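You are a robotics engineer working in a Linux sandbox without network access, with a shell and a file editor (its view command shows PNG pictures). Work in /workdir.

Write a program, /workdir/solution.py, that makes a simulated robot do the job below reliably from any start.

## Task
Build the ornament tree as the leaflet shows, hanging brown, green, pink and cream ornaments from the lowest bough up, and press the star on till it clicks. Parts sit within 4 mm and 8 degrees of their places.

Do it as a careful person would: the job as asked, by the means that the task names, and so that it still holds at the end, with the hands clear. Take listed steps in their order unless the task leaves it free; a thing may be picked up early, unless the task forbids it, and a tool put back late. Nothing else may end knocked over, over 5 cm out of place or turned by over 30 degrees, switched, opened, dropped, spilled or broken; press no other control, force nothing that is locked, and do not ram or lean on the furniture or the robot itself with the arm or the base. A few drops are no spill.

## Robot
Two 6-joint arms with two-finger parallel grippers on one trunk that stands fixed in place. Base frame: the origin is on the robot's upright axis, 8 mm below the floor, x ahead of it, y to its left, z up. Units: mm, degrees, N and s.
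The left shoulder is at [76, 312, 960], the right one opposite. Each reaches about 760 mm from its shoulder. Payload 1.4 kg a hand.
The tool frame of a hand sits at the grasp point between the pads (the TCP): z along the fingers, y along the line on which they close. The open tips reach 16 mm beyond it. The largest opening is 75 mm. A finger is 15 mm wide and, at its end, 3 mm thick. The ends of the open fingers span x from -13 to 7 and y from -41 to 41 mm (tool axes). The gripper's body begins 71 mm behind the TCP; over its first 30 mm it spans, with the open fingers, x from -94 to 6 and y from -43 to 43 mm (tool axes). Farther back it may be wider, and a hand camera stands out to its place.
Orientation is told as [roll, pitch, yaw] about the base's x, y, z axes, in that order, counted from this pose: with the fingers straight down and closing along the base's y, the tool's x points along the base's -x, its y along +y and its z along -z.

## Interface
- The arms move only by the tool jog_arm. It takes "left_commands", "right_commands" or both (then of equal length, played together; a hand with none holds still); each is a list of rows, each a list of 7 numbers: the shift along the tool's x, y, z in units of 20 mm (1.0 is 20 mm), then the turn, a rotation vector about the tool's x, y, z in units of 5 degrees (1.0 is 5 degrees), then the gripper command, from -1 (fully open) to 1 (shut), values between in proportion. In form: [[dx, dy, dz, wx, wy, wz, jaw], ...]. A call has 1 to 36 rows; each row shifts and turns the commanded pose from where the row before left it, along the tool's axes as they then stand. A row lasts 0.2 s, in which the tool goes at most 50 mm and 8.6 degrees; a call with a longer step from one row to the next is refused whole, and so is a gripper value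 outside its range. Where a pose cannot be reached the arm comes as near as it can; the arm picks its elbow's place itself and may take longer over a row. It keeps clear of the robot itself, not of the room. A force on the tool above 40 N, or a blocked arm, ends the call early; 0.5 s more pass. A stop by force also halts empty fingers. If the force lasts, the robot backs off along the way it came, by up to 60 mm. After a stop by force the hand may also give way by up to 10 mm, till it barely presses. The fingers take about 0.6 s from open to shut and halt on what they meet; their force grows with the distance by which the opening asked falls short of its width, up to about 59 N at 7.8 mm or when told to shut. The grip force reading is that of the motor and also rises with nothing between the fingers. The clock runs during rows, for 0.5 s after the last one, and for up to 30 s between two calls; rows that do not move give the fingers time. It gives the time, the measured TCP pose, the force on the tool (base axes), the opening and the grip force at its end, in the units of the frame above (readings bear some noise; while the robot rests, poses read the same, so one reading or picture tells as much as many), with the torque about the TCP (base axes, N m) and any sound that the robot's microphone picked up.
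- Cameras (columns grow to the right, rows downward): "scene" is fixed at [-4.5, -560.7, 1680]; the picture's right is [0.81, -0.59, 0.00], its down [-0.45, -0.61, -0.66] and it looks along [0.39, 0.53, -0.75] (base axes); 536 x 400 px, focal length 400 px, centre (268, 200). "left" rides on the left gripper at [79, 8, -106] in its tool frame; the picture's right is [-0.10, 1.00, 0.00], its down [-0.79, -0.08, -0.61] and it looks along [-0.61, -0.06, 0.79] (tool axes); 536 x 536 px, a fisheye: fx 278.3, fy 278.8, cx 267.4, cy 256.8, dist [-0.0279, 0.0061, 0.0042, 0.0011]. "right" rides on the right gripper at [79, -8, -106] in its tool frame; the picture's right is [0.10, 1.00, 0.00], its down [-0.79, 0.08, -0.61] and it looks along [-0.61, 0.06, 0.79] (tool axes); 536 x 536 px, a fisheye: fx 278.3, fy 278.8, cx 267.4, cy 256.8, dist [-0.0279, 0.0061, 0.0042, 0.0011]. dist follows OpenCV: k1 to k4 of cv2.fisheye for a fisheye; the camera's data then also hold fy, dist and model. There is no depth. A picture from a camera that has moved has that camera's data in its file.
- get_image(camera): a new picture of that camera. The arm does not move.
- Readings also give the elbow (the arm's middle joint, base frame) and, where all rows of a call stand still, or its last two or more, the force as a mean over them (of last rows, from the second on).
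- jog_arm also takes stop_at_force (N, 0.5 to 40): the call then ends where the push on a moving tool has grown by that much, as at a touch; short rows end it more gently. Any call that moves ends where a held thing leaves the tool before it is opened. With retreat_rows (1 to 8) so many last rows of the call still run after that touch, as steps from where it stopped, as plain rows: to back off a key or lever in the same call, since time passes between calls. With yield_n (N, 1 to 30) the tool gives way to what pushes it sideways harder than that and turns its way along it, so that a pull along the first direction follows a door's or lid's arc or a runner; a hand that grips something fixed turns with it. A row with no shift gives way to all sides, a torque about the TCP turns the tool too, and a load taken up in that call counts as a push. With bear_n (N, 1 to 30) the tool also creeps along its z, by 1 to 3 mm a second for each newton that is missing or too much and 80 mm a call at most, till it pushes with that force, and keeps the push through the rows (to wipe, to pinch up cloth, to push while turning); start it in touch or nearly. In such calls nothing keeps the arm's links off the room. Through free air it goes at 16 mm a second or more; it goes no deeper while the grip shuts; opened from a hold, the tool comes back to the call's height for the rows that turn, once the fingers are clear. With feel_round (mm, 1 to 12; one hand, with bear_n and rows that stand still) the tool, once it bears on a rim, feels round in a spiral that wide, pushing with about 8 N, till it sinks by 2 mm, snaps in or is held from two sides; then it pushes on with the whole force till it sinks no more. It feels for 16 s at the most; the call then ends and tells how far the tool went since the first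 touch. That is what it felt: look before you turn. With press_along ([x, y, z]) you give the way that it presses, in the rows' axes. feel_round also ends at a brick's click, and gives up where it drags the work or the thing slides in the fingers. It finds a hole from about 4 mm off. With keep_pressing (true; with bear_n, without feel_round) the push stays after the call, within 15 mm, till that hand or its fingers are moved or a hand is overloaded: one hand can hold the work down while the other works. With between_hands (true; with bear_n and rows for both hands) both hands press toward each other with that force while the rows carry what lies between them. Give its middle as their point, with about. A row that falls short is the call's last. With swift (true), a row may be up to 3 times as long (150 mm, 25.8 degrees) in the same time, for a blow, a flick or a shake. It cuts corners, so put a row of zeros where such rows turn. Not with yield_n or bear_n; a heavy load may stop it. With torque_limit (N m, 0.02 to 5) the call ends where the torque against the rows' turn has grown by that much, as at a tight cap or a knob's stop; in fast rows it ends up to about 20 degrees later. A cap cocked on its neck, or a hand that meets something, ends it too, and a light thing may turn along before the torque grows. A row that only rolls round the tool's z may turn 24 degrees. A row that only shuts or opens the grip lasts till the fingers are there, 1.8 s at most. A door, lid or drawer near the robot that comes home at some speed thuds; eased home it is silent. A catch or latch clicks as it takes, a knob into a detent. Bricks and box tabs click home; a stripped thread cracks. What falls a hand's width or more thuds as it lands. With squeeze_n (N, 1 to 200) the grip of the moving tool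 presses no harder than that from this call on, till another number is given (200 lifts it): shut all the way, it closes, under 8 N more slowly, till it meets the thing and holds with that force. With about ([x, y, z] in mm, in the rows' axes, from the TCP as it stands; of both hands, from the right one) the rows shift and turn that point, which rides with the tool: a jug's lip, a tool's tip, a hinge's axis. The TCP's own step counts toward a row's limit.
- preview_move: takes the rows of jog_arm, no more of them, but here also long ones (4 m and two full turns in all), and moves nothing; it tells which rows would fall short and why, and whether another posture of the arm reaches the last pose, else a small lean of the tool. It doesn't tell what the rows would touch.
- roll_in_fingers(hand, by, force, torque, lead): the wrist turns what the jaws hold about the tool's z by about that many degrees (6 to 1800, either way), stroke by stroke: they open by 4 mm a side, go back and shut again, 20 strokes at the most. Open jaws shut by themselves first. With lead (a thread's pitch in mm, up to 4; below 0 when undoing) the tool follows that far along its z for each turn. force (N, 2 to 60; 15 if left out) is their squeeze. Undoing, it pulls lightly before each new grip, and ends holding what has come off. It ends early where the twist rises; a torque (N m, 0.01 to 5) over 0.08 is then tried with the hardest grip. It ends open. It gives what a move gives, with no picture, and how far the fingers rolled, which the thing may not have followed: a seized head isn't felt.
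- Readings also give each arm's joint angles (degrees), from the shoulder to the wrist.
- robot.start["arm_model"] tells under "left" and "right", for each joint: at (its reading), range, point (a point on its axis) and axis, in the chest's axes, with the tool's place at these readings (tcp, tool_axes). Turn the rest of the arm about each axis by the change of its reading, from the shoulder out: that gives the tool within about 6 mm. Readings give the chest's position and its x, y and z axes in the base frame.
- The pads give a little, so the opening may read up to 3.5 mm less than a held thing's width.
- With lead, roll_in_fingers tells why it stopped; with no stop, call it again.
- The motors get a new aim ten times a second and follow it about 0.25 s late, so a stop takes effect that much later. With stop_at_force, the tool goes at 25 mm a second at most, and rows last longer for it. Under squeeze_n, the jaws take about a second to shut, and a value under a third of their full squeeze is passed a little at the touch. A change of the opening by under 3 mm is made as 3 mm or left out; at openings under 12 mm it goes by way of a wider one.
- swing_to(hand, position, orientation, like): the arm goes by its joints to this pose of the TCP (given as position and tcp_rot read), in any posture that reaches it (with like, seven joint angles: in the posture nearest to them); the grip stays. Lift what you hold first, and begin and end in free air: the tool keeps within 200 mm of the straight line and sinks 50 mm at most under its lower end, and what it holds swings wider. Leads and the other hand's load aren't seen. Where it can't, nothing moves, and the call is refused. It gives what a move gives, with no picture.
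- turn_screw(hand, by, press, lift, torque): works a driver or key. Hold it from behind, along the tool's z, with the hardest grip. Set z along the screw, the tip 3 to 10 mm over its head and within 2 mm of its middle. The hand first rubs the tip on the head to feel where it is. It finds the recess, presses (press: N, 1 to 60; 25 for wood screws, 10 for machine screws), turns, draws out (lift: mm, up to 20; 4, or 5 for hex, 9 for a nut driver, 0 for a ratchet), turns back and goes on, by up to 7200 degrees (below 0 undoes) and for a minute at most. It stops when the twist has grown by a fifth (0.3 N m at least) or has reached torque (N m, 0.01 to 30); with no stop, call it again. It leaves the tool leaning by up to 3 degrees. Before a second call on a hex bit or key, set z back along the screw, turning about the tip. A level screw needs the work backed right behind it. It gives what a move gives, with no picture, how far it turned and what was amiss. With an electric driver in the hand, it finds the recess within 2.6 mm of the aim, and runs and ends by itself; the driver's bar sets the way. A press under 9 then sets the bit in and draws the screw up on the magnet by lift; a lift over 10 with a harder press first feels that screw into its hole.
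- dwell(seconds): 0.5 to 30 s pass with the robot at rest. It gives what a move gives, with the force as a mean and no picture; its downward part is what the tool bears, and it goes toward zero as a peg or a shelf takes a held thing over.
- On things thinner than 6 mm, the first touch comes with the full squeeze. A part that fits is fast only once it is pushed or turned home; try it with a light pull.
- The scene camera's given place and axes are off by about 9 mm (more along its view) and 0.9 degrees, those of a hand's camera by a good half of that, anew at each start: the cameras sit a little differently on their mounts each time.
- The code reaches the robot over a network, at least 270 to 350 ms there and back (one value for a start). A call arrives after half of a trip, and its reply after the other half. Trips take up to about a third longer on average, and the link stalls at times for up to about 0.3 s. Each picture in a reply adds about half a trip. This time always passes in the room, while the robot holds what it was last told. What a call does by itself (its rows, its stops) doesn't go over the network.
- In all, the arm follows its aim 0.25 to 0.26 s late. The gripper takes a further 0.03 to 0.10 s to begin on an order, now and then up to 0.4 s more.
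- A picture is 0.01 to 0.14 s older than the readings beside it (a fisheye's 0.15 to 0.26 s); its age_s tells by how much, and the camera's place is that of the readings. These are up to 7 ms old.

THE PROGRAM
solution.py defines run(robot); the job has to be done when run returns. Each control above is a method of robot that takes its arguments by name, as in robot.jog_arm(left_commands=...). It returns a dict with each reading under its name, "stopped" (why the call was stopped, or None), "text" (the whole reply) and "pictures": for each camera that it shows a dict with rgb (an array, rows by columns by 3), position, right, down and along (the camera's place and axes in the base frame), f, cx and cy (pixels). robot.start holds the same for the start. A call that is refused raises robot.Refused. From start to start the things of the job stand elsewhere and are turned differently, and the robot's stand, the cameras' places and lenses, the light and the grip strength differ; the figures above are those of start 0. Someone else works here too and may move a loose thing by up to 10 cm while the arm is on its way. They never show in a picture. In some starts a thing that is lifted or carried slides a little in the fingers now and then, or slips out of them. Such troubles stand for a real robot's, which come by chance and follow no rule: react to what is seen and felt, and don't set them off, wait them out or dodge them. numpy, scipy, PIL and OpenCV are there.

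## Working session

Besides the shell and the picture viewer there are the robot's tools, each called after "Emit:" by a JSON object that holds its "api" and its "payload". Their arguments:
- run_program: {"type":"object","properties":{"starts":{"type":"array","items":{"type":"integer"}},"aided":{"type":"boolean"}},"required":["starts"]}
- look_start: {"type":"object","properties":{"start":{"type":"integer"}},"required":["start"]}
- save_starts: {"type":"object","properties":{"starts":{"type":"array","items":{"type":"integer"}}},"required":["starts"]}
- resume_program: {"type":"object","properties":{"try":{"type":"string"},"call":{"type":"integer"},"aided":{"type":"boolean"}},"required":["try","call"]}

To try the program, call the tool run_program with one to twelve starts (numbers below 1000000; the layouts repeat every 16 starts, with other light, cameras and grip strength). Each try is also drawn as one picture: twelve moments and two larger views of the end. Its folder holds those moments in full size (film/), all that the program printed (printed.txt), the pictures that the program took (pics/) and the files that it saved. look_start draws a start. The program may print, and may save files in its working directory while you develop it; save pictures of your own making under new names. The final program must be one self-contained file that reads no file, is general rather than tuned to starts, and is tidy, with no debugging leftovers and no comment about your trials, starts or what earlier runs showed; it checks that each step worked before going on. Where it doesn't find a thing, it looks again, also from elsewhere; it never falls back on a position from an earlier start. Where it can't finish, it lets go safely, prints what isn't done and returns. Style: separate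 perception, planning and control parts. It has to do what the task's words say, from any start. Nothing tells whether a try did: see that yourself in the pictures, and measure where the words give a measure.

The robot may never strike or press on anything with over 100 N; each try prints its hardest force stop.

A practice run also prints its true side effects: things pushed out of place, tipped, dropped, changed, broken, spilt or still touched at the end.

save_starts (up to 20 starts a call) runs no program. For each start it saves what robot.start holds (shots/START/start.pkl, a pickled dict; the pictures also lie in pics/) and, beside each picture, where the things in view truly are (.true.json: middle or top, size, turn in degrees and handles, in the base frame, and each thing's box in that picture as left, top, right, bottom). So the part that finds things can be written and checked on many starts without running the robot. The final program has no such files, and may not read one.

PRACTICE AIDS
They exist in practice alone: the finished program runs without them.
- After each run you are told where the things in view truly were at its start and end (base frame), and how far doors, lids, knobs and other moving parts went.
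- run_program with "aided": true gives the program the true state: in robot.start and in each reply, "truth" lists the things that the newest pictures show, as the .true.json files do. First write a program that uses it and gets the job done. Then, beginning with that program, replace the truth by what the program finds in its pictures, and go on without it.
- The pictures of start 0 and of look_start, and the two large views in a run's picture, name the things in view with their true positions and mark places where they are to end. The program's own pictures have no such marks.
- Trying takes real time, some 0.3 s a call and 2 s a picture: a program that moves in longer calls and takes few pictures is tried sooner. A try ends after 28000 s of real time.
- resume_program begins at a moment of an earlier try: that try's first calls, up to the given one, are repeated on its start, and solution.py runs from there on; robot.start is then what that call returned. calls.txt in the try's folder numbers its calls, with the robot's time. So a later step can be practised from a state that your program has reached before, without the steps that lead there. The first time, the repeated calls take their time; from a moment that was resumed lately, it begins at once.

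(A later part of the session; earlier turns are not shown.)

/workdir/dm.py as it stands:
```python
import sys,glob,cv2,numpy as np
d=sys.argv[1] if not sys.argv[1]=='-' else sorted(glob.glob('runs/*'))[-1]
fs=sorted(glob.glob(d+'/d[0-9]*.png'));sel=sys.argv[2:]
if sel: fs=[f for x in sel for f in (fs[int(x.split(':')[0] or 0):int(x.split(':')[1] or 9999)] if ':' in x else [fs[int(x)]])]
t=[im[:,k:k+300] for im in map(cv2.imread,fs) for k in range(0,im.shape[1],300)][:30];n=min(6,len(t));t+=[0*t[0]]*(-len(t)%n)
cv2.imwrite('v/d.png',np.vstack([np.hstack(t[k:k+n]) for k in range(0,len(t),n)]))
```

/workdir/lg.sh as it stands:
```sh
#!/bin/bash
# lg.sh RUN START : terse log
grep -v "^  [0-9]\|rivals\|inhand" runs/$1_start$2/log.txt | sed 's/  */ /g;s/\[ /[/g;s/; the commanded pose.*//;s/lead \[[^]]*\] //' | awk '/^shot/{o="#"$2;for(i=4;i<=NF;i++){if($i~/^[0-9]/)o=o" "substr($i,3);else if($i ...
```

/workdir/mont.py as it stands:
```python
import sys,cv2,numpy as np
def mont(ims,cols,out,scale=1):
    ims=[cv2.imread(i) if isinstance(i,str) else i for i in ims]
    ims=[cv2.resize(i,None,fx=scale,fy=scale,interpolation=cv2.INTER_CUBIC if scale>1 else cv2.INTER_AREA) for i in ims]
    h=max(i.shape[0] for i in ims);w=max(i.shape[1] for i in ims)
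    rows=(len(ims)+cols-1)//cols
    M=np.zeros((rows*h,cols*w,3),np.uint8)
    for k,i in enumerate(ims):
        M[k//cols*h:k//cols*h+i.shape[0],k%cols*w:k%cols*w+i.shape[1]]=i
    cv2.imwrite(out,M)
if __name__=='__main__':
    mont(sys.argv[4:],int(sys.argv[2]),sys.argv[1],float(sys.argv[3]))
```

View /workdir/v/d.png

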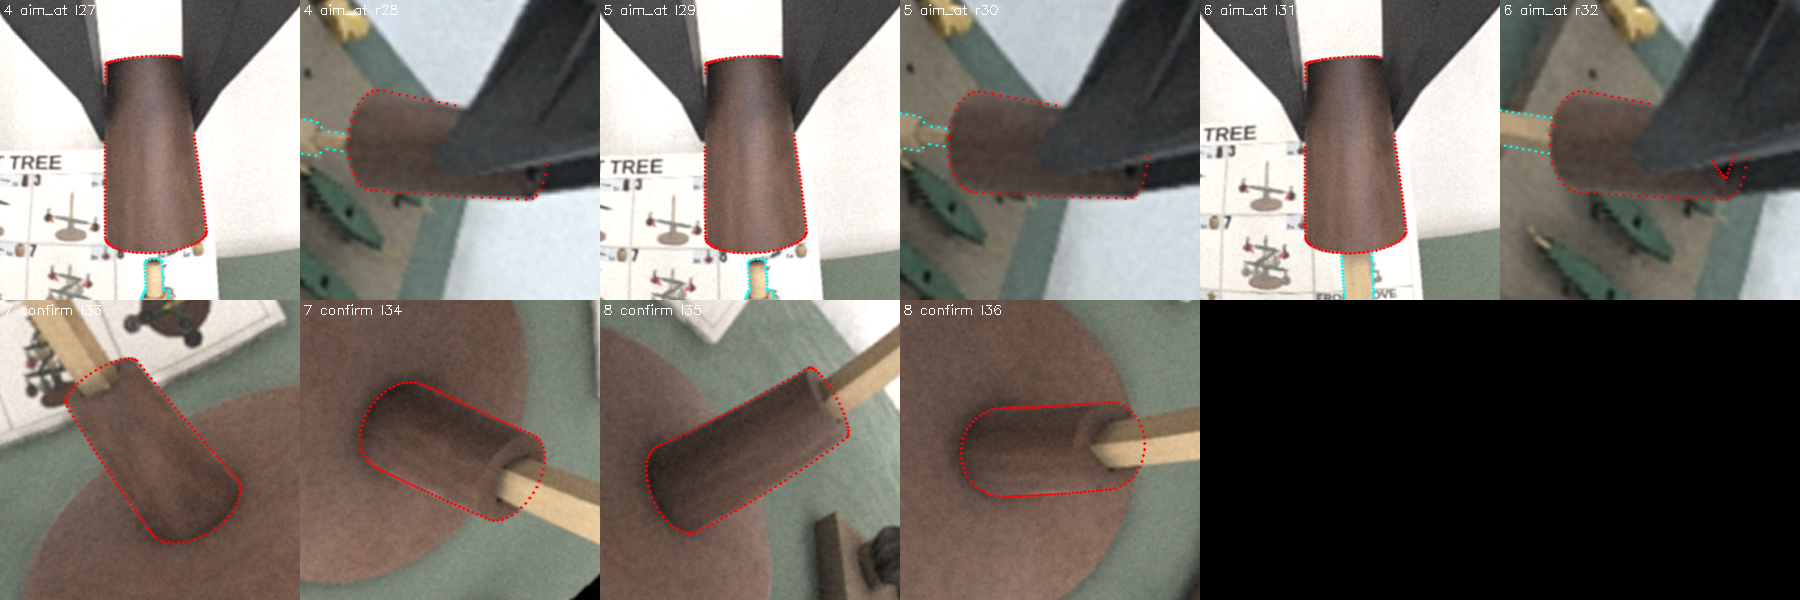

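```bash
cd /workdir && sed -n 80,320p src/i_grasp.py; ./lg.sh 014 12 | head -8
```

```text
def withdrawn(tool, distances):
    return tool[..., None, :, :] @ frame(-np.asarray(distances, float)[:, None] * EZ)


def ease(model, legs, wanted, strict=True):
    """How easily an arm runs through legs (tool poses by grasp, openings, blocks), for the wanted grasps."""
    least_slack, least_room = (5, 1) if strict else (1.5, -2)
    slack, room = np.where(wanted, 99.0, -99.0), np.full(len(wanted), FAR)
    for tools, _, _ in legs:
        left = slack > least_slack
        slack[left] = np.minimum(slack[left], model.slack(model.solve(tools[left])).min(-1))
    for tools, openings, blocks in legs:
        steps = np.round(openings / 4) * 4
        for k, opening in itertools.product(range(tools.shape[1]), np.unique(steps)):
            left = (slack > least_slack) & (room > least_room) & (steps == opening)
            if left.any():
                room[left] = np.minimum(room[left], Space(model, blocks, opening).clearance(model.solve(tools[left, k])))
    merit = -5 / np.maximum(slack, 1) - 3 / np.maximum(room + 1, 1)
    return np.where((slack > least_slack) & (room > least_room), merit, -np.inf)


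def varied(tools, merit, count, apart=25.0):
    """Indices of the best tool poses that differ clearly from each other."""
    merit, chosen = merit.copy(), []
    marks = apply(tools, np.array([[0, 0, 0], [0, 0, -70], [70, 0, -70]]))
    while len(chosen) < count and merit.max() > -np.inf:
        chosen.append(merit.argmax())
        merit[norm(marks - marks[chosen[-1]]).max(-1) < apart] = -np.inf
    return np.array(chosen, int)


@dataclass(eq=False)
class Step:
    """One part's way onto the tree, as its poses in the stand's frame; an ornament's step names that of its bough."""

    kind: Kind
    way: np.ndarray
    limb: "Step" = None

    def variants(self):
        """(cost, way): the way itself, and makeshifts that leave the part to swing or slide into its place."""
        if self.kind.family == "ornament":
            ring = frame(RING_HEIGHT * EZ)
            return [(norm(turns) / 8, self.way @ ring @ frame(axes=rotation(turns)) @ inverse(ring))
                    for turns in itertools.product((0, 20, -20, 40, -40), (0, 20, -20), [0])]
        heights = {"bough": (0, 25, 70, 130), "star": (0,)}.get(self.kind.family, (0, 25))
        return [(height / 25, raised(self.way, [0, 0, height])) for height in heights
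                if height < self.way[1, 2, 3] - self.way[2, 2, 3] - 12]


@dataclass
class Route:
    step: Step
    way: np.ndarray
    cost: float


def hook_way(limb):
    """An ornament's poses in a bough's frame: before the hook's tip, round its dip, and hanging."""
    _, dip, tip = limb.shape.wires[0]
    return frame(np.array([tip + [HOVER, 0, -1], dip + [1, 0, 3], dip - (RING_RADIUS - 2) * EZ]) - RING_HEIGHT * EZ)


def leaflet_stages():
    """The leaflet's stages in their order; the steps within a stage may be taken in any order."""
    stages, height = [], -POST
    for level, (limb, trinket) in enumerate(zip(BOUGHS, ORNAMENTS)):
        for kind in (BEAD if level else TRUNK, limb):
            way = frame((np.array([[PIN + HOVER], [0], [height]]) + kind.height / 2) * EZ) @ turn(EZ, 90 * level)
            stages.append([Step(kind, way)])
            height += kind.height
        stages.append([Step(trinket, way[-1] @ end @ hook_way(limb), stages[-1][0]) for end in limb.alike])
    return stages + [[Step(STAR, frame((np.array([[PIN + HOVER], [PIN], [0]]) + STAR_TUBE) * EZ))]]


@dataclass
class Meeting:
    """A hand-over: the giver's posture and the taker's grasp."""

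    merit: float
    joints: np.ndarray
    grasp: Grasps


class Planner:
    """Finds how a part gets to one of the steps' places: in one hand, or passed from hand to hand."""

    def __init__(self, models, steps, stand, blocks, table, random, leeway=0.0):
        self.models, self.kind, self.blocks, self.table, self.random = models, steps[0].kind, blocks, table, random
        self.stand, self.leeway, self.grasps = stand, leeway, grasps_for(self.kind)
        routes = [Route(step, way @ alike, cost) for step in steps for cost, way in step.variants() for alike in self.kind.alike]
        self.routes = sorted(routes, key=lambda route: route.cost)
        self.placeable, self.offers = cache(self.placeable), cache(self.offers)

    def partner(self, model):
        return self.models[model is self.models[0]]

    def placing(self, model, grasps, route, strict=True):
        """For each grasp, the merit of taking the part along a route and letting go of it."""
        way = self.stand @ route.way
        dense = np.concatenate([way[:1]] + [straight(a, b, 25) for a, b in itertools.pairwise(way)])[::-1]
        wanted = grasps.placing > -np.inf
        if self.kind is STAR:
            pressing = model.solve(way[-1] @ grasps.tool)
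            wanted &= model.slack(pressing + STAR_PUSHES[-1] * model.give(pressing)) > 3 * strict
        elif self.kind.family == "ornament":
            wanted &= gaps(carried_spheres(dense, self.kind.spheres[:1]), self.blocks).min() > -5
        else:
            dense = np.concatenate([dense, way[1] @ turn(EZ, [WIGGLE, -WIGGLE])])
        leaving = withdrawn(way[-1] @ grasps.tool, [0, 15, 30, APPROACH])
        legs = [(dense @ grasps.tool[:, None], grasps.width, self.blocks),
                (leaving, grasps.width + SPARE, self.blocks + Part(self.kind, way[-1]).blocks)]
        return grasps.placing - route.cost + ease(model, legs, wanted, strict)

    def placeable(self, model):
        merits = [self.placing(model, self.grasps, route) for route in self.routes if route.cost <= self.leeway]
        return self.grasps.carrying + np.max(merits, 0)

    def route_for(self, model, grasp):
        """The best route for an arm that holds the part like this; None if there is none."""
        best, chosen = -np.inf, None
        for route in self.routes:
            if route.cost < min(-best, self.leeway + 3) and (merit := self.placing(model, grasp, route, strict=False)[0]) > best:
                best, chosen = merit, route
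        return chosen

    def offers(self, model, count=2500):
        """Postures in which an arm may hold a part out to the other one, and their merits."""
        places = self.random.uniform([300, -130, 880], [540, 130, 1160], (count, 3))
        pitch, roll, spin = self.random.uniform([-135, -80, -112], [0, 80, 112], (count, 3)).T
        joints = model.solve(frame(places) @ tool_axes(bearing(places - model.base[:3, 3]), pitch, roll) @ turn(EZ, spin))
        inland = (self.table.half - abs(apply(inverse(self.table.pose), places)))[:, :2].min(1)
        merit = -5 / np.maximum(model.slack(joints), 1) + np.minimum(inland - 200, 0) / 150 - (places[:, 2] - 880) / 600
        good = Space(model, self.blocks).clearance(joints) > 25
        return joints[good], merit[good]

    def finger_room(self, giver, held, taken):
        """The least gap between the two hands as the taker comes in and the giver draws back."""
        between, room = inverse(held.tool) @ taken.tool, FAR
        for opening, back, ahead in ((0, 0, (0, 20, APPROACH)), (SPARE, 0, (0,)), (SPARE, 20, (0,)), (SPARE, APPROACH, (0,))):
            hand = [Cluster(carried_spheres(frame(-back * EZ), hand_spheres(giver.side, round(held.width[0] + opening))))]
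            for distance in ahead:
                tools = between @ frame(-distance * EZ)
                room = np.minimum(room, hand_gaps(-giver.side, tools, taken.width + SPARE - opening, hand))
        return room

    def meetings(self, giver, held, merit):
        """Hand-overs from a grasp to grasps of the other hand with the given merits, the better ones first."""
        taker, (postures, offer_merit) = self.partner(giver), self.offers(giver)
        chosen = varied(self.grasps.tool, merit, 250, 12)
        room = self.finger_room(giver, held, self.grasps[chosen])
        chosen, merit = chosen[room > 4], merit[chosen[room > 4]] - 6 / room[room > 4]
        load = carried_spheres(inverse(held.tool[0]), self.kind.spheres)
        parts, giving = giver.tool(postures) @ inverse(held.tool[0]), Space(giver, self.blocks, held.width[0], load)
        for k in varied(self.grasps.tool[chosen], merit, 40) if len(chosen) else ():
            taken = self.grasps[chosen[k:k + 1]]
            tools = withdrawn(parts @ taken.tool[0], [0, APPROACH])
            slack = taker.slack(taker.solve(tools)).min(-1)
            total = np.where(slack > 8, merit[k] + offer_merit - 5 / np.maximum(slack, 1), -np.inf)
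            for p in np.argsort(-total)[:min(5, np.count_nonzero(slack > 8))]:
                taking, joints = Space(taker, self.blocks), taker.solve(tools[p])
                spheres, (links, hand) = taking.spheres(taker.links(joints)), giving.obstacles(postures[p])
                leaving = giver.solve(withdrawn(giver.tool(postures[p]), [0, APPROACH]))
                if min(giving.clearance(leaving).min(), taking.clearance(joints).min(),
                       gaps(spheres, [links]).min(), gaps(spheres[:, :ARM_SPHERES], [hand]).min()) > 18:
                    yield Meeting(total[p], postures[p], taken)
                    break

    def meeting(self, giver, held, twice=True):
        """The best hand-over after which the taker can place the part, or else pass it back for that."""
        taker = self.partner(giver)
        found = list(itertools.islice(self.meetings(giver, held, self.placeable(taker)), 4))
        if twice and not found:
            for meeting in itertools.islice(self.meetings(giver, held, self.grasps.carrying + self.grasps.placing), 8):
                if second := self.meeting(taker, meeting.grasp, twice=False):
                    found.append(Meeting(meeting.merit + second.merit, meeting.joints, meeting.grasp))
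        return max(found, key=lambda meeting: meeting.merit, default=None)

    def picking(self, model, part, bed):
        tools, width, blocks = lifted(part.pose @ self.grasps.tool, [0, 20, APPROACH]), self.grasps.width, self.blocks + bed
        return ease(model, [(tools, width + SPARE, blocks), (tools[:, :1], width, blocks)], width > 0)

    def pick(self, part, bed):
        """(merit, arm model, grasp) for taking up a loose part with as few hand-overs as may be; None if there is none."""
        picking = {model: self.picking(model, part, bed) for model in self.models}
        direct = {model: merit + self.placeable(model) for model, merit in picking.items() if merit.max() > -np.inf}
        options = [(merit.max(), model, merit.argmax()) for model, merit in direct.items() if merit.max() > -np.inf]
        for twice in (False, True):
            if max((merit for merit, _, _ in options), default=-np.inf) > (-np.inf if twice else -5):
                break
            for model, merit in picking.items():
                for k in varied(self.grasps.tool, merit + self.grasps.carrying, 2 if twice else 6):
                    if meeting := self.meeting(model, self.grasps[[k]], twice):
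                        options.append((merit[k] + self.grasps.carrying[k] + meeting.merit, model, k))
        if options:
            merit, model, k = max(options, key=lambda option: option[0])
            return merit, model, self.grasps[[k]]


def building_ease(models, world, stand, random):
    """How easily the arms reach all places of a tree that is turned like this stand."""
    blocks, total = world.blocks(), 0.0
    for step in itertools.chain(*leaflet_stages()):
        if step.kind.family in ("bough", "ornament"):
            planner = Planner(models, [step], stand, blocks, world.table, random)
            total += max(*(planner.placeable(model).max() for model in models), -10)
            if step.kind.family == "ornament" and gaps(carried_spheres(stand @ step.way, step.kind.spheres), world.blocks()).min() < 0:
                total -= 50
        blocks = blocks + Part(step.kind, stand @ step.way[-1]).blocks
    return total


def unloading(model, load, opening, blocks, table, random, count=6000):
    """A tool pose in which a held part all but rests on a free spot of the table."""
    kind = load.kind
    spots = apply(table.pose, random.uniform(-1, 1, (count, 3)) * (table.half - 90) * [1, 1, 0] + table.half * EZ)
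    tilt, drop = random.exponential(8, count), 2 + random.exponential(6, count)
    poses = turn(EZ, random.uniform(0, 360, count)) @ turn(EX, tilt) @ turn(EZ, random.uniform(0, 360, count))
    poses = poses @ random.choice(kind.rests.reshape(-1, 4, 4), count) @ random.choice(kind.alike, count)
    poses = frame(spots) @ raised(poses, drop - kind.lowest(poses))
    room = gaps(carried_spheres(poses, kind.spheres), [block for block in blocks if block is not table]).min(-1)
    tools = poses @ inverse(load.pose)
    legs = [(np.concatenate([lifted(tools, [0, APPROACH]), withdrawn(tools, [APPROACH])], 1), np.full(count, opening + SPARE), blocks)]
    merit = ease(model, legs, room > 10) + room / 15 - tilt / 8 - drop / 5
    if merit.max() == -np.inf:
        raise Setback(f"found no place to put the {kind.name} down")
    return tools[merit.argmax()]


SURVEY 62 [565.94 128.66 971.47] {} #0 91; 
===== trunk 126.7 88 07:50:44 #1 82; PICK -1 -2.9 0 [-4. 5. 25.] [0.77 0.64 0. ] [0.61 -0.73 -0.31] #2 91; #3 83; ROUTE right 0.0 #4 83 90; HOVER [1. 1. 1. 0.5 -0.3 -1.9] #5 85 90; HOVER [-0.2 -0.2 0.8 -0.1 -0.1 -1.4] #6 81 91; ENTRY [2. -0.4 -4. -0.3 1.6 -0. ] 
!!208 r n36 {'squeeze_n': 5, 'stop_at_force': 12} [573.6 129.3 1012.2] F [0. -1. -1.] w 32.0 stopped in row 12 (right hand): the force on the tool changed by as much as was asked SEAT [11.6 4.2 200.8 5.8 -6.9 -1.7] #7 54; CONFIRM [-0.4 -0.7 4.9 -0.5 0.7 -2.6] #8 58; CONFIRM [1.2 -0.7 4.7 0.2 0.1 -0.7] 
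Trying again: the trunk is not in its place. 
===== trunk 249.8 93 07:52:23 #9 04; #10 28h00; #11 30h00; #12 15; #13 16; 
Trying again: found no trunk. 
===== trunk 518.8 200 07:58:22 #14 13h17; #15 21; #16 21; #17 30h00; 
Trying again: found no trunk. 
```

```bash
cd /workdir && cat src/h_plan.py; cat t2.py; cat mk.sh; cat src/dog.py
```

```text
# =============================================================================
# Planning: clearance and paths
# =============================================================================

ROBOT_BODY = [box((-150, -450, 822), (172, 450, 908)), Block(frame([-100, 0, 1300]), (45, 45, 420), cylinder=True),
              *(Block(frame([60, y, 950]), (55, 55, 55), cylinder=True) for y in (300, -300))]
UNEXPLORED = [box((230, -900, 600), (1200, 900, 1022)), box((560, -900, 600), (1200, 900, 1110)),
              box((100, 570, 600), (1200, 900, 1600))]
PARKED = np.array([-35.0, -28, 100, 75, 90, -20])
SURVEY = np.array([[-20.0, -7, 91, 78, 91, 4], [-15, 13, 70, 78, 103, 61], [5, 14, 66, 78, 112, 75],
                   [0, 13, 70, 80, 90, 0], [-25, 1, 80, 78, 66, -40], [-18, 11, 72, 82, 68, -98],
                   [24, 1, 84, 80, 74, -77], [28, 17, 66, 74, 85, -11], [39, -2, 87, 68, 112, 55]])
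CAMERA = np.array([79.0, 0, -106])
FAR = 45.0


@cache
def hand_spheres(side, opening):
    """Spheres (x, y, z, radius) that fill the gripper and its camera, in the tool frame."""
    spheres = []
    for z, back, thickness in ((13.8, -5, 3), (7, -11, 3.7), (0, -17, 4.5), (-8, -25, 5.5), (-16, -32, 7),
                               (-26, -41, 11), (-38, -53, 15), (-50, -70, 19), (-62, -96, 23)):
        radius, front = thickness / 2, 8 - z / 14
        for x in np.linspace(back + radius, front - radius, round((front - back) / max(thickness, 6.5))):
            spheres += [(x, sign * (opening / 2 + radius), z, radius) for sign in (1, -1)]
    spheres += [(x, y, -83, 18) for x in (-80, -56, -32, -6) for y in (-30, -10, 10, 30)]
    spheres += [(x, y, -80, 15) for x in (-87, -1) for y in (-37, 37)]
    spheres += [(-44, 0, z, 37) for z in (-110, -138, -166)] + [(-82, 0, -104, 21)]
    spheres += [(x, 5 * side, -124, 11) for x in (0, 15, 30, 45, 60)] + [(88, 9 * side, -120, 24)]
    return np.array(spheres, float)


LINK_SPHERES = {
    1: np.array([(0, 0, 170, 40), (0, 0, 264, 58)], float),
    2: np.array([(40, 0, 45, 55), (100, 0, 60, 40), (150, 0, 60, 40), (200, 0, 60, 40)], float),
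    3: np.array([(0, 0, 0, 46), (30, 0, 45, 36), (74, 0, 52, 35), (74, 0, 78, 35)], float),
}
ARM_SPHERES = sum(map(len, LINK_SPHERES.values()))


def carried_spheres(pose, spheres):
    centres = apply(pose, spheres[:, :3])
    return np.concatenate([centres, np.broadcast_to(spheres[:, 3:], centres.shape[:-1] + (1,))], -1)


def gaps(spheres, blocks):
    """Each sphere's distance to the nearest block, up to FAR."""
    flat = spheres.reshape(-1, 4)
    x, y, z, radius = np.ascontiguousarray(flat.T, np.float32)
    nearest = np.full(len(flat), FAR)
    for block in blocks:
        centre = np.float32(block.pose[:3, 3])
        extent = np.float32(abs(block.pose[:3, :3]) @ block.half + block.radius + FAR)
        near = np.flatnonzero((abs(z - centre[2]) - radius < extent[2]) & (abs(y - centre[1]) - radius < extent[1]))
        near = near[abs(x[near] - centre[0]) - radius[near] < extent[0]]
        if len(near):
            nearest[near] = np.minimum(nearest[near], block.distance(flat[near, :3]) - flat[near, 3])
    return nearest.reshape(spheres.shape[:-1])


@dataclass
class Space:
    """The room in which one arm moves, with its opening and with spheres round its load (tool frame)."""

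    model: ArmModel
    blocks: list
    opening: float = 75.0
    load: np.ndarray = field(default_factory=lambda: np.zeros((0, 4)))

    def spheres(self, links):
        hand = np.vstack([hand_spheres(self.model.side, round(self.opening)), self.load])
        return np.concatenate([carried_spheres(links[k], s) for k, s in (*LINK_SPHERES.items(), (5, hand))], -2)

    def obstacles(self, joints):
        """The arm in a posture, as the other arm has to reckon with it."""
        spheres = self.spheres(self.model.links(joints))
        return [Cluster(spheres[:ARM_SPHERES] + [0, 0, 0, 10]), Cluster(spheres[ARM_SPHERES:])]

    def clearance(self, joints):
        """Free distance round the arm for each posture; far below zero if the joints do not allow it."""
        allowed = self.model.slack(joints) > 1
        links = self.model.links(joints[allowed])
        spheres = self.spheres(links)
        hand = spheres[:, ARM_SPHERES:]
        beside = (hand[..., :3] - links[1][:, None, :3, 3]) @ links[1][:, :3, :3]
        beside[..., 2] -= np.clip(beside[..., 2], 0, 264)
        result = np.full(allowed.shape, -99.0)
        result[allowed] = np.minimum(gaps(spheres, self.blocks).min(-1), (norm(beside) - hand[..., 3]).min(-1) - 50)
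        return result

    def travel_of(self, joints):
        """How far any part of the arm goes from each posture to the next."""
        return norm(np.diff(self.spheres(self.model.links(joints))[..., :3], axis=0)).max(-1)

    def between(self, start, end):
        return np.linspace(start, end, int(self.travel_of(np.linspace(start, end, 5)).sum() / 9) + 2)

    def corners(self, start, goal):
        """Postures joined by free straight legs, found by growing random trees from both ends."""
        ends = np.array([start, goal])
        at_ends = self.clearance(ends)
        places = self.model.tool(ends)[:, :3, 3]

        def free_part(a, b):
            joints = self.between(a, b)
            away = norm(self.model.tool(joints)[:, None, :3, 3] - places) + abs(joints[:, None] - ends).max(-1)
            free = self.clearance(joints) >= np.minimum((at_ends - 1.5 + 0.08 * away).min(1), 16)
            return joints[:np.argmin(np.r_[True, free[1:], False])], free[1:].all()

        if free_part(start, goal)[1]:
            return ends
        random = np.random.default_rng(0)
        trees = [[[start]], [[goal]]]
        for step in range(500):
            own, other = trees[step % 2], trees[1 - step % 2]
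            if random.random() < 0.7:
                twist = np.r_[random.normal([0, 0, 90], 60), random.normal(0, 20, 3)] * random.uniform(0.3, 1.5)
                aim = self.model.solve(nudged(self.model.tool(own[random.integers(len(own))][-1]), twist))
            else:
                aim = random.uniform([-70, -30, 50, 0, 50, -100], [70, 40, 130, 85, 130, 100])
            if np.isnan(aim).any():
                continue
            branch = min(own, key=lambda way: norm(way[-1] - aim))
            reached, _ = free_part(branch[-1], aim)
            if len(reached) < 3:
                continue
            own.append(branch + [reached[-1]])
            facing = min(other, key=lambda way: norm(way[-1] - reached[-1]) * random.uniform(0.6, 1))
            if free_part(reached[-1], facing[-1])[1]:
                way = (own[-1] + facing[::-1])[::-1 if step % 2 else 1]
                way = [q for a, b in itertools.pairwise(way) for q in np.linspace(a, b, 4)[:-1]] + [goal]
                kept = [0]
                for k in range(len(way) - 1):
                    if k == kept[-1]:
                        kept.append(next((j for j in range(len(way) - 1, k + 1, -1) if free_part(way[k], way[j])[1]), k + 1))
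                return np.array(way)[kept]
        raise Setback("found no free way for the arm")

    def path(self, start, goal, speed=42.0):
        """One posture for each row of a free way, slower near obstacles and at corners."""
        rows = []
        for a, b in itertools.pairwise(self.corners(start, goal)):
            joints = self.between(a, b)
            steps = self.travel_of(joints)
            run = np.r_[0, np.cumsum(steps)]
            pace = np.clip(np.minimum(1.2 * self.clearance(joints), 10 + np.minimum(run, 0.5 * (run[-1] - run))), 8, speed)
            clock = np.r_[0, np.cumsum(steps / pace[1:] + 1e-6)]
            share = np.interp(np.linspace(0, clock[-1], int(clock[-1]) + 2)[1:], clock, np.linspace(0, 1, len(clock)))
            rows.append(a + share[:, None] * (b - a))
        return np.concatenate(rows)


def tool_axes(heading, pitch, roll=0.0):
    """The tool pointing down, then rolled, pitched (below zero: pointing ahead) and headed."""
    return turn(EZ, heading) @ turn(EY, pitch) @ turn(EX, roll) @ turn(EY, 180)


def in_sight(points, eyes, blocks):
    """The share of the points that each eye can see past the blocks."""
    toward = eyes[:, None, None] - points[:, None]
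    line = points[:, None] + toward * np.geomspace(0.04, 0.9, 22)[:, None]
    return (gaps(np.concatenate([line, np.full(line.shape[:-1] + (1,), 2.5)], -1), blocks).min(-1) > 0).mean(-1)


def viewpoint(space, start, points, screens, rate, random, distance):
    """A posture from which the camera sees the points past the screens; rate judges the directions to look from."""
    count, model, target = 6000, space.model, points.mean(0)
    heading = bearing(target - model.base[:3, 3]) + random.normal(0, 12, count)
    pitch, roll, spin = random.uniform([-125, -85, -110], [20, 85, 110], (count, 3)).T
    inward = random.uniform(0, 20, count)
    rays = rotation(np.column_stack([random.uniform(-1, 1, count) * (18 + inward), -inward, 0 * inward])) @ EZ
    away = distance + random.exponential(45, count)
    tools = frame(target) @ tool_axes(heading, pitch, roll) @ turn(EZ, spin) @ frame(-CAMERA - away[:, None] * rays)
    joints, eyes = model.solve(tools), apply(tools, CAMERA)
    merit = rate(unit(eyes - target)) - away / 120 - np.nan_to_num(norm(joints - start)) / 250
    order = np.argsort(-merit)
    best = (-np.inf, None)
    for batch in np.array_split(order[model.slack(joints[order]) > 3], 16):
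        if not len(batch) or merit[batch[0]] < best[0]:
            break
        batch = batch[space.clearance(joints[batch]) > 18]
        if len(batch):
            total = merit[batch] + 5 * (in_sight(points, eyes[batch], screens) - 1)
            best = max(best, (total.max(), batch[total.argmax()]))
    if best[1] is None:
        raise Setback("found no place to look from")
    return joints[best[1]]


exec(open('dev.py').read())
M=[ArmModel(h) for h in HANDS];rng=np.random.default_rng(0);N={1:'L',-1:'R'}
FAM=os.environ.get('FAM','tr bo or be st')
for s in map(int,sys.argv[1:]):
  for yaw in (0,90):
    W=snapped(s);t0=time.time();W.stand=frame(W.stand[:3,3])@turn(EZ,yaw+[t for t in truth(s) if 'stand' in t['name']][0]['yaw']);out=[]
    M=list(cal(s)[1].values())
    for stage in leaflet_stages():
      while stage:
        k=stage[0].kind;parts=[p for p in W.loose if p.kind is k];st=stage[0];r='none'
        if parts and k.family[:2] in FAM:
            p=parts[0]
            for lee in (0,3,6):
                P=Planner(M,stage,W.stand,W.blocks(p),W.table,rng,lee);o=P.pick(p,W.bed(p))
                if o or all(P.picking(m,p,W.bed(p)).max()<-99 for m in M): break
            if o:
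                mer,m,g=o;r=N[m.side]
                for _ in range(3):
                    w=P.route_for(m,g)
                    if w: st=w.step;r+='*'*round(w.cost);break
                    me=P.meeting(m,g);m=P.partner(m);g=me.grasp;r+=N[m.side]
                r+=f'{-mer:.0f}'
            else: r='XXX('+''.join(N[m.side] for m in M if P.picking(m,p,W.bed(p)).max()>-99)+'/'+''.join(N[m.side] for m in M if P.placeable(m).max()>-99)+')'
            out.append(k.family[:2]+':'+r)
        if parts: W.loose.remove(parts[0])
        stage.remove(st);W.built.append(Part(k,st.way[-1]))
    print(s,round(time.time()-t0),round(wrap(bearing(W.stand[:3,0]),180)),*out,flush=True)
#!/bin/bash
# usage: mk.sh SECONDS file... ; builds a practice solution.py with a hard real-time watchdog
T=$1; shift
( sed "s/WATCHDOG_S/$T/" src/dog.py; cat "$@" ) > solution.py && python3 -m py_compile solution.py && date
import faulthandler as _fh, sys as _sys
_fh.dump_traceback_later(WATCHDOG_S, exit=True, file=open('watchdog.txt','w'))
_sys.stdout=open('log.txt','w',buffering=1)
```

```bash
cd /workdir && grep -n -B8 -A8 "^ENTRY" runs/014_start12/log.txt | cut -c1-220; python3 dm.py runs/014_start12 2:7
```

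```text
61-   inhand [ 0.1  0.  -0.1  0.   0.1 -0. ]
62-HOVER [-0.2 -0.2  0.8 -0.1 -0.1 -1.4]
63-  195 r n2  [ 558.9  127.2 1053.2] lead [-0.6  0.4  1.3  0.3  0.  -0.3] F [0. 0. 1.] w 29.2 
64-  196 r n1  [ 558.5  127.5 1049.9] lead [-0.2 -0.2  3.   0.4 -0.  -0.3] F [1. 0. 1.] w 29.2 
65-  198 r n5  [ 559.6  126.2 1033.2] lead [-0.8  0.3  3.7  0.5 -0.2 -0.2] F [5. 5. 2.] w 29.2 
66-  203 r n22  [ 562.   125.2 1028.2] lead [ -4.3   0.5 -10.6  -1.1   2.1   1. ] F [-0. -0.  4.] w 29.2 
67-shot 6 aim_at 0.81 walnut0.81 | 0.91 wood0.96 walnut0.84
68-   inhand [ 0.2 -0.  -0.8  0.1  3.2  0. ]
69:ENTRY [ 2.  -0.4 -4.  -0.3  1.6 -0. ]
70-!!208 r n36 {'squeeze_n': 5, 'stop_at_force': 12} [ 573.6  129.3 1012.2] lead [0. 0. 0. 0. 0. 0.] F [ 0. -1. -1.] w 32.0 stopped in row 12 (right hand): the force on the tool changed by as much as was asked; the comma
71-SEAT [ 11.6   4.2 200.8   5.8  -6.9  -1.7]
72-  209 r n1  [ 572.9  129.4 1010.9] lead [ 0.7 -0.1  1.3  0.3 -0.3  0.1] F [-1. -2. -0.] w 42.1 
73-  211 r n6  [ 528.7  116.9 1016. ] lead [ 1.   0.2  4.2  1.  -0.8 -0. ] F [3. 4. 0.] w 42.1 
74-  216 r n23  [ 225.4 -431.4 1101.2] lead [-2.4  0.9  1.9 -0.3  0.3  0.1] F [ 1. -1.  0.] w 42.1 
75-  225 l n36  [ 401.7   95.9 1194.4] lead [ 3.2  1.3  1.5 -0.5  0.5  0.5] F [-2.  2. -3.] w 75.0 
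76-  228 l n14  [541.3  48.  836.9] lead [ 0.  -0.1  1.  -0.3  0.3  0.7] F [-1.  1.  1.] w 75.0 
77-  233 l n16  [543.7  43.2 866.7] lead [ 0.9 -0.6  2.  -0.5  0.4  0.2] F [ 6. -5. -0.] w 75.0 
```

View /workdir/v/d.png

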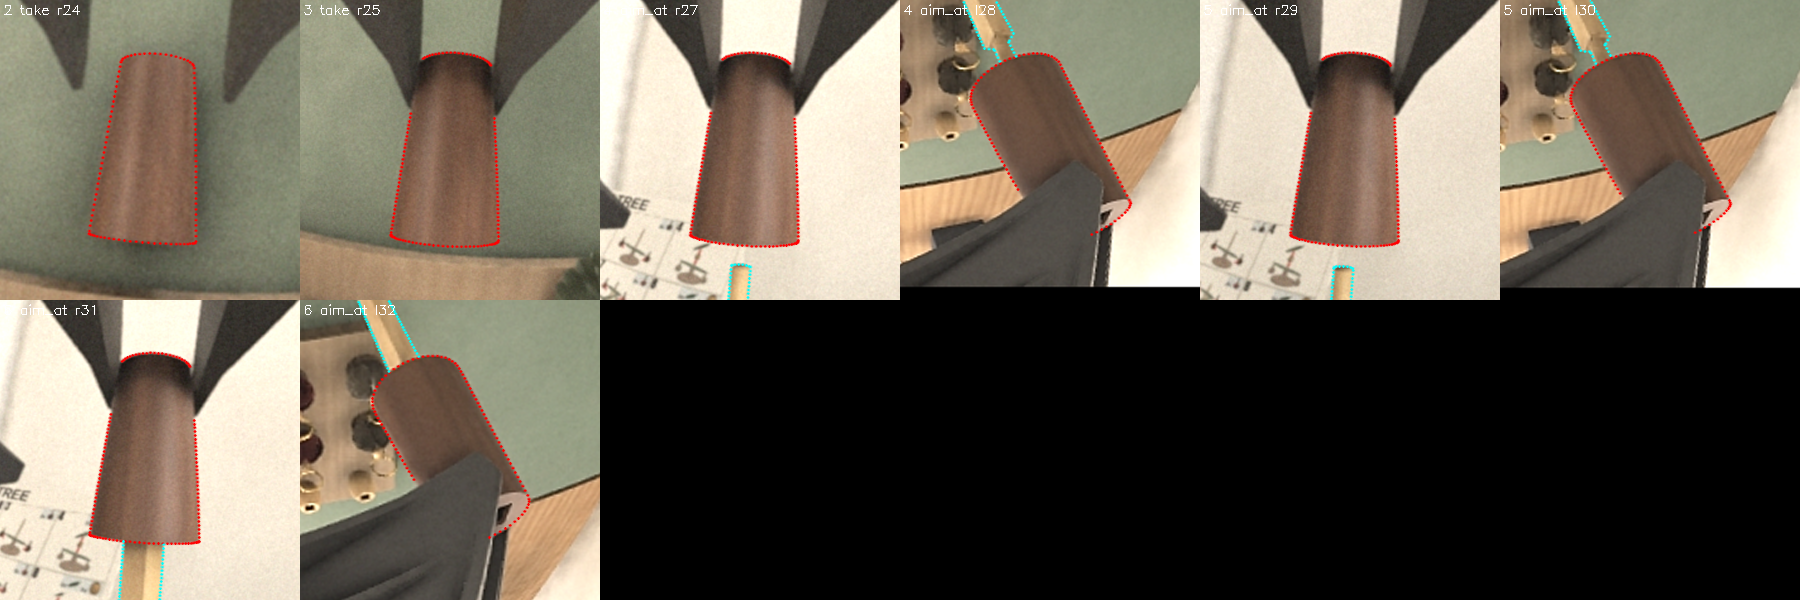

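```bash
cd /workdir && cat src/d_fit.py; cat dev.py
```

```text
# =============================================================================
# Perception: fitting shapes to pictures
# =============================================================================

class Solid:
    """A convex piece of a shape."""

    def __init__(self, material, corners):
        hull = ConvexHull(corners)
        self.material, self.corners = material, hull.points[hull.vertices]
        self.planes = np.unique(hull.equations.round(4), axis=0)
        self.centre = (self.corners.min(0) + self.corners.max(0)) / 2
        self.radius = norm(self.corners - self.centre).max()

    def entry(self, eye, rays):
        """How far each ray goes before it enters; infinite if it passes by."""
        distance = np.full(len(rays), np.inf)
        near = np.flatnonzero(norm(np.cross(self.centre - eye, rays)) < self.radius)
        slope = rays[near] @ self.planes[:, :3].T + 1e-12
        crossing = -(self.planes[:, :3] @ eye + self.planes[:, 3]) / slope
        enter, leave = np.where(slope < 0, crossing, 0).max(1), np.where(slope > 0, crossing, np.inf).min(1)
        distance[near] = np.where(enter < leave, enter, np.inf)
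        return distance


def silhouette(corners, eye, spacing):
    """Points on the outline of a convex piece, and the outward direction at each."""
    local = (corners - eye) @ axes_along(unit(corners - eye).mean(0))
    order = cv2.convexHull(np.float32(1000 * local[:, :2] / local[:, 2:]), returnPoints=False).ravel()
    points, tangents = along_line(corners[np.r_[order, order[0]]], spacing)
    return points, unit(np.cross(tangents, points - eye))


@dataclass(eq=False)
class Shape:
    """How a thing looks: convex solids, gold wires and the rims of dark holes."""

    solids: list
    wires: list = ()
    holes: list = ()

    def marks(self, eye, spacing):
        """(material, points, outward directions) of the lines that an eye could see."""
        marks = [(solid.material, *silhouette(solid.corners, eye, spacing)) for solid in self.solids if solid.material]
        for wire in self.wires:
            points, tangents = along_line(wire, spacing / 2)
            marks.append(("wire", points, unit(np.cross(tangents, points - eye))))
        for rim in self.holes:
            if angle(eye - rim.mean(0), rim.mean(0)) < 64:
                marks.append(("hole", *silhouette(rim, eye, spacing / 2)))
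        return marks


@dataclass
class Guess:
    """A shape's supposed pose and its spread (shift, turn) along some axes; fitting tells what share of its lines were seen."""

    shape: Shape
    pose: np.ndarray
    spread: tuple = (0.01,) * 6
    axes: np.ndarray = field(default_factory=lambda: np.eye(3))
    support: float = 0.0
    seen: dict = field(default_factory=dict)

    @property
    def merit(self):
        return np.mean([self.support, *self.seen.values()])


def hand_screen(picture):
    """The hand that took a picture, as a thing that hides others."""
    return Guess(Shape([Solid("", corners) for corners in hand_pieces(picture.hand, picture.opening)]), picture.tool)


def visible_marks(guess, guesses, picture):
    """A guess's marks that nothing hides and that stand out from what lies behind them."""
    eye = apply(inverse(guess.pose), picture.eye)
    for material, points, outward in guess.shape.marks(eye, np.clip(norm(eye) / 90, 1.3, 3.5)):
        beside = apply(guess.pose, points + 0.5 * outward)
        rays, depth = unit(beside - picture.eye), norm(beside - picture.eye)
        clear = (sample(picture.free, picture.project(beside)) > 0) & (depth > 35)
        for other in guesses if clear.any() else ():
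            local = apply(inverse(other.pose), picture.eye), rays @ other.pose[:3, :3]
            for solid in other.shape.solids:
                leeway = 60 if solid.material == material else -5 if material == "hole" else 1
                clear &= solid.entry(*local) > depth + leeway
        if clear.any():
            yield material, points[clear], outward[clear]


def find_lines(picture, material, pixels, across, scale, reach):
    """Offset (in pixels) and strength of the best edge or wire within reach on each search line."""
    half = np.clip(1.2 * scale + 1.3, 2, 10)
    span = int(2 * reach + 2 * half) + 8
    offsets = np.arange(-span, span + 1) / 2
    lines = pixels[:, None] + across[:, None] * offsets[:, None]
    aside = across[:, None, ::-1] * [0.7, -0.7]
    colours = (sample(picture.colours, lines + aside) + sample(picture.colours, lines - aside)) / 2

    def at(values, offset):
        return np.roll(values, -round(2 * offset), 1)

    if material == "wire":
        yellow = ndimage.gaussian_filter1d(colours @ YELLOW, max(scale, 0.8), 1)
        response = yellow - (at(yellow, half) + at(yellow, -half)) / 2
        rise = np.maximum(yellow - np.maximum(at(yellow, half), at(yellow, -half)), 0)
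        strength = rise ** 2 / (rise ** 2 + 0.07 ** 2)
    else:
        step = at(colours, 1) - at(colours, -1)
        response = norm(step - 0.55 * step.mean(-1, keepdims=True))
        contrast = response / (colours.mean(-1) + 0.5)
        like = sample(picture.likeness[material], lines) / 255
        inside, outside = (at(like, -1.5) + at(like, -2.5)) / 2, (at(like, 2) + at(like, 3)) / 2
        plausible = step.sum(-1) > 0 if material == "hole" else 1 - 0.75 * outside
        strength = contrast ** 2 / (contrast ** 2 + 0.05 ** 2) * np.sqrt(inside) * plausible
    free = sample(picture.free, lines) > 0
    before, after = at(response, -0.5), at(response, 0.5)
    strength *= (response > before) & (response >= after) & at(free, 2.5) & at(free, -2.5) & (abs(offsets) <= reach)
    best = np.arange(len(pixels)), (strength * np.exp(-(offsets / reach) ** 2)).argmax(1)
    shift = (after - before)[best] / (4 * (2 * response - before - after)[best] + 1e-9)
    return offsets[best[1]] + np.clip(shift, -0.25, 0.25), strength[best]


def fit(guesses, pictures, reach, wobble=(0.7, 0.1)):
    """Moves the guesses till their lines lie on those of the pictures; gives each picture's corrected pose."""
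    first, starts = 6 * len(guesses), [guess.pose for guess in guesses]
    swell = first + 6 * len(pictures)
    # The state holds a twist for each guess and each picture, and by how much blur swells each outline.
    stiffness = np.diag(np.concatenate([guess.spread for guess in guesses] + [np.repeat(wobble, 3)] * len(pictures)
                                       + [[0.1] * len(guesses) * len(pictures)]) ** -2.0)
    axes = linalg.block_diag(*(guess.axes for guess in guesses for _ in range(2)))
    stiffness[:first, :first] = axes @ stiffness[:first, :first] @ axes.T
    state, views = np.zeros(len(stiffness)), [picture.twin() for picture in pictures]
    reaches = np.repeat(np.geomspace(reach, 1.0, 2 + int(np.log2(reach))), 3)
    for round_, reach in enumerate(reaches):
        if round_ % 3 == 0:
            marks = [(g, v, *mark) for g, guess in enumerate(guesses) for v, view in enumerate(views)
                     for mark in visible_marks(guess, guesses, view)]
        normal, slope = stiffness.copy(), -stiffness @ state
        tally = [{} for _ in guesses]
        for g, v, material, points, outward in marks:
            pose, view = guesses[g].pose, views[v]
            places = apply(pose, points)
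            pixels, by_place, by_camera = pixel_slopes(view, places)
            along = (by_place @ np.cross(outward @ pose[:3, :3].T, places - view.eye)[..., None])[..., 0]
            across = unit(along[:, ::-1] * [-1, 1])
            scales = view.lens[0] / norm(places - view.eye)
            scale = np.median(scales)
            within = np.clip(reach * scale, 2.0, 40)
            miss, strength = find_lines(view, material, pixels, across, scale, within)
            rows = np.zeros((len(miss), len(state)))
            by_shift = (across[:, None] @ by_place)[:, 0]
            rows[:, 6 * g:6 * g + 6] = np.hstack([by_shift, np.cross(np.radians(places - pose[:3, 3]), by_shift)])
            rows[:, first + 6 * v:first + 6 * v + 6] = (across[:, None] @ by_camera)[:, 0, :6]
            rows[:, swell + g * len(views) + v] = {"wire": 0, "hole": 0}.get(material, 1)
            noise = np.hypot(0.65, ROUGHNESS.get(material, 0.15) * scales)
            weight = strength / (1 + (miss / np.maximum(within / 3, noise)) ** 2) / noise ** 2
            normal += rows.T @ (rows * weight[:, None])
            slope += rows.T @ (weight * miss)
            hits = (strength > 0.25) * np.exp(-0.3 * (miss / noise) ** 2)
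            tally[g][material] = tally[g].get(material, 0) + np.array([hits.sum(), len(hits)])
        state += np.linalg.solve(normal, slope)
        for g, guess in enumerate(guesses):
            guess.pose = nudged(starts[g], state[6 * g:6 * g + 6])
        for v, view in enumerate(views):
            view.move_to(nudged(pictures[v].pose, state[first + 6 * v:first + 6 * v + 6]))
        state[swell:] = 0
    for g, guess in enumerate(guesses):
        hits, count = sum(tally[g].values(), np.array([0, 5]))
        guess.support = hits / count
        guess.seen = {material: hits / (count + 3) for material, (hits, count) in tally[g].items()}
    return views


def best_fit(rivals, pictures, reach, wobble=(0.7, 0.1), screens=()):
    """The one of several guesses at the same thing that fits best."""
    for guess in rivals:
        fit([guess, *screens], pictures, reach, wobble)
    return max(rivals, key=lambda guess: guess.merit)


import os
os.environ['OMP_NUM_THREADS']='1';os.environ['OPENBLAS_NUM_THREADS']='1'
import time,glob,pickle,json,sys
for _f in sorted(glob.glob('/workdir/src/[a-z]_*.py')): exec(compile(open(_f).read(),_f,'exec'))
np.set_printoptions(precision=2,suppress=True,linewidth=170)
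from mont import mont
def rpy_pose(p,r): return frame(p,Rotation.from_euler('xyz',r,degrees=True).as_matrix()@np.diag([-1.,1,-1]))
def mounts(s):
    d=pickle.load(open(f'/workdir/shots/{s}/start.pkl','rb'))
    return {h:inverse(rpy_pose(d[h+'_position'],d[h+'_tcp_rot']))@stated_camera(d['pictures'][h]) for h in HANDS}
def crop(p,c,half,scale,pts=None,flip=True,gain=1):
    u=p.project(np.asarray(c,float)) if len(c)==3 else np.asarray(c,float);s=-scale if flip else scale;W=int(2*half*scale)
    M=np.array([[s,0,W/2-s*u[0]],[0,s,W/2-s*u[1]]]);im=cv2.warpAffine(cv2.convertScaleAbs(p.rgb[...,::-1],alpha=gain),M,(W,W),flags=cv2.INTER_CUBIC)
    for k,P in enumerate(pts or []):
        P=np.atleast_2d(P);uv=p.project(P) if P.shape[-1]==3 else P
        for x in uv*s+M[:,2]:
            if abs(x).max()<1e4: cv2.circle(im,tuple(int(v) for v in np.round(x*4)),4,[(0,0,255),(255,255,0),(255,0,255),(0,255,0)][k%4],-1,cv2.LINE_AA,2)
    return im
def pics(path):
    out=[]
    for d in pickle.load(open(path,'rb')) if isinstance(path,str) else path:
        p=Picture.__new__(Picture);p.__dict__.update(d);out.append(p)
    return out
def ortho(p,origin,ax,ay,xr,yr,res=0.25,grid=10,gain=1):
    xs=np.arange(xr[0],xr[1],res);ys=np.arange(yr[1],yr[0],-res)
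    uv=p.project(np.asarray(origin,float)+xs[None,:,None]*ax+ys[:,None,None]*ay).astype(np.float32)
    im=cv2.remap(cv2.convertScaleAbs(p.rgb[...,::-1],alpha=gain),uv,None,cv2.INTER_CUBIC)
    if grid:
        for x in range(int(np.ceil(xr[0]/grid))*grid,int(xr[1]),grid):
            for y in range(int(np.ceil(yr[0]/grid))*grid,int(yr[1]),grid):
                cv2.circle(im,(int(round((x-xr[0])/res)),int(round((yr[1]-y)/res))),2 if x%(5*grid)==0 and y%(5*grid)==0 else 1,(0,0,255) if x==0 or y==0 else (255,255,0),-1)
    return im
def cal(s):
    P,E,L=pickle.load(open(f'/workdir/cal/{s}.pkl','rb'));return pics(P),{h:ArmModel(h,E[h]) for h in HANDS},L

def show(gs,p,half=None,size=300,c=None,gain=1.3):
    g=gs[0];c=g.pose[:3,3] if c is None else c;h=(half or 45)*278/norm(c-p.eye)
    return crop(p,c,h,size/2/h,[apply(g.pose,m[1]) for g in gs for m in visible_marks(g,gs,p)],gain=gain)
def truth(s):
    T={}
    for f in glob.glob(f'/workdir/shots/{s}/pics/*.true.json'):
        for t in json.load(open(f))['things']: T[(t['name'],*t['centre'])]=t
    return list(T.values())
def true_places(s,kind,T):
    t=truth(s);st=[x for x in t if 'stand' in x['name']][0];d=T[:3,3]-np.add(st['centre'],[0,0,112.5])
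    w=kind.name.split();return [(x['centre']+d,x['yaw'],x['tilt']) for x in t if all(a in x['name'].split() for a in w) and (kind is not TRUNK or 'turned' in x['name'])]
def world(s): return pickle.load(open(f'/workdir/cal/w{s}.pkl','rb'))
def edges(b):
    if b.cylinder: return apply(b.pose,circle(b.half[0],16)+b.half[2]*EZ)
    c=mirrored(b.half);return apply(b.pose,np.concatenate([np.linspace(p,q,30) for p,q in itertools.combinations(c,2) if (p!=q).sum()==1]))
def snapped(s):
    W=world(s)
    for p in W.loose:
        if p.kind.family=='bough' or angle(p.pose[:3,2],EZ)<8: p.pose=frame([*p.place[:2],W.height+18+{'bough':14,'bead':17.5,'trunk':32.5,'ornament':22}[p.kind.family]])@turn(EZ,bearing(p.pose[:3,0]))
    K={k.name:k for k in KIT}
    for p in W.loose: p.kind=K[p.kind.name]
    return W
```

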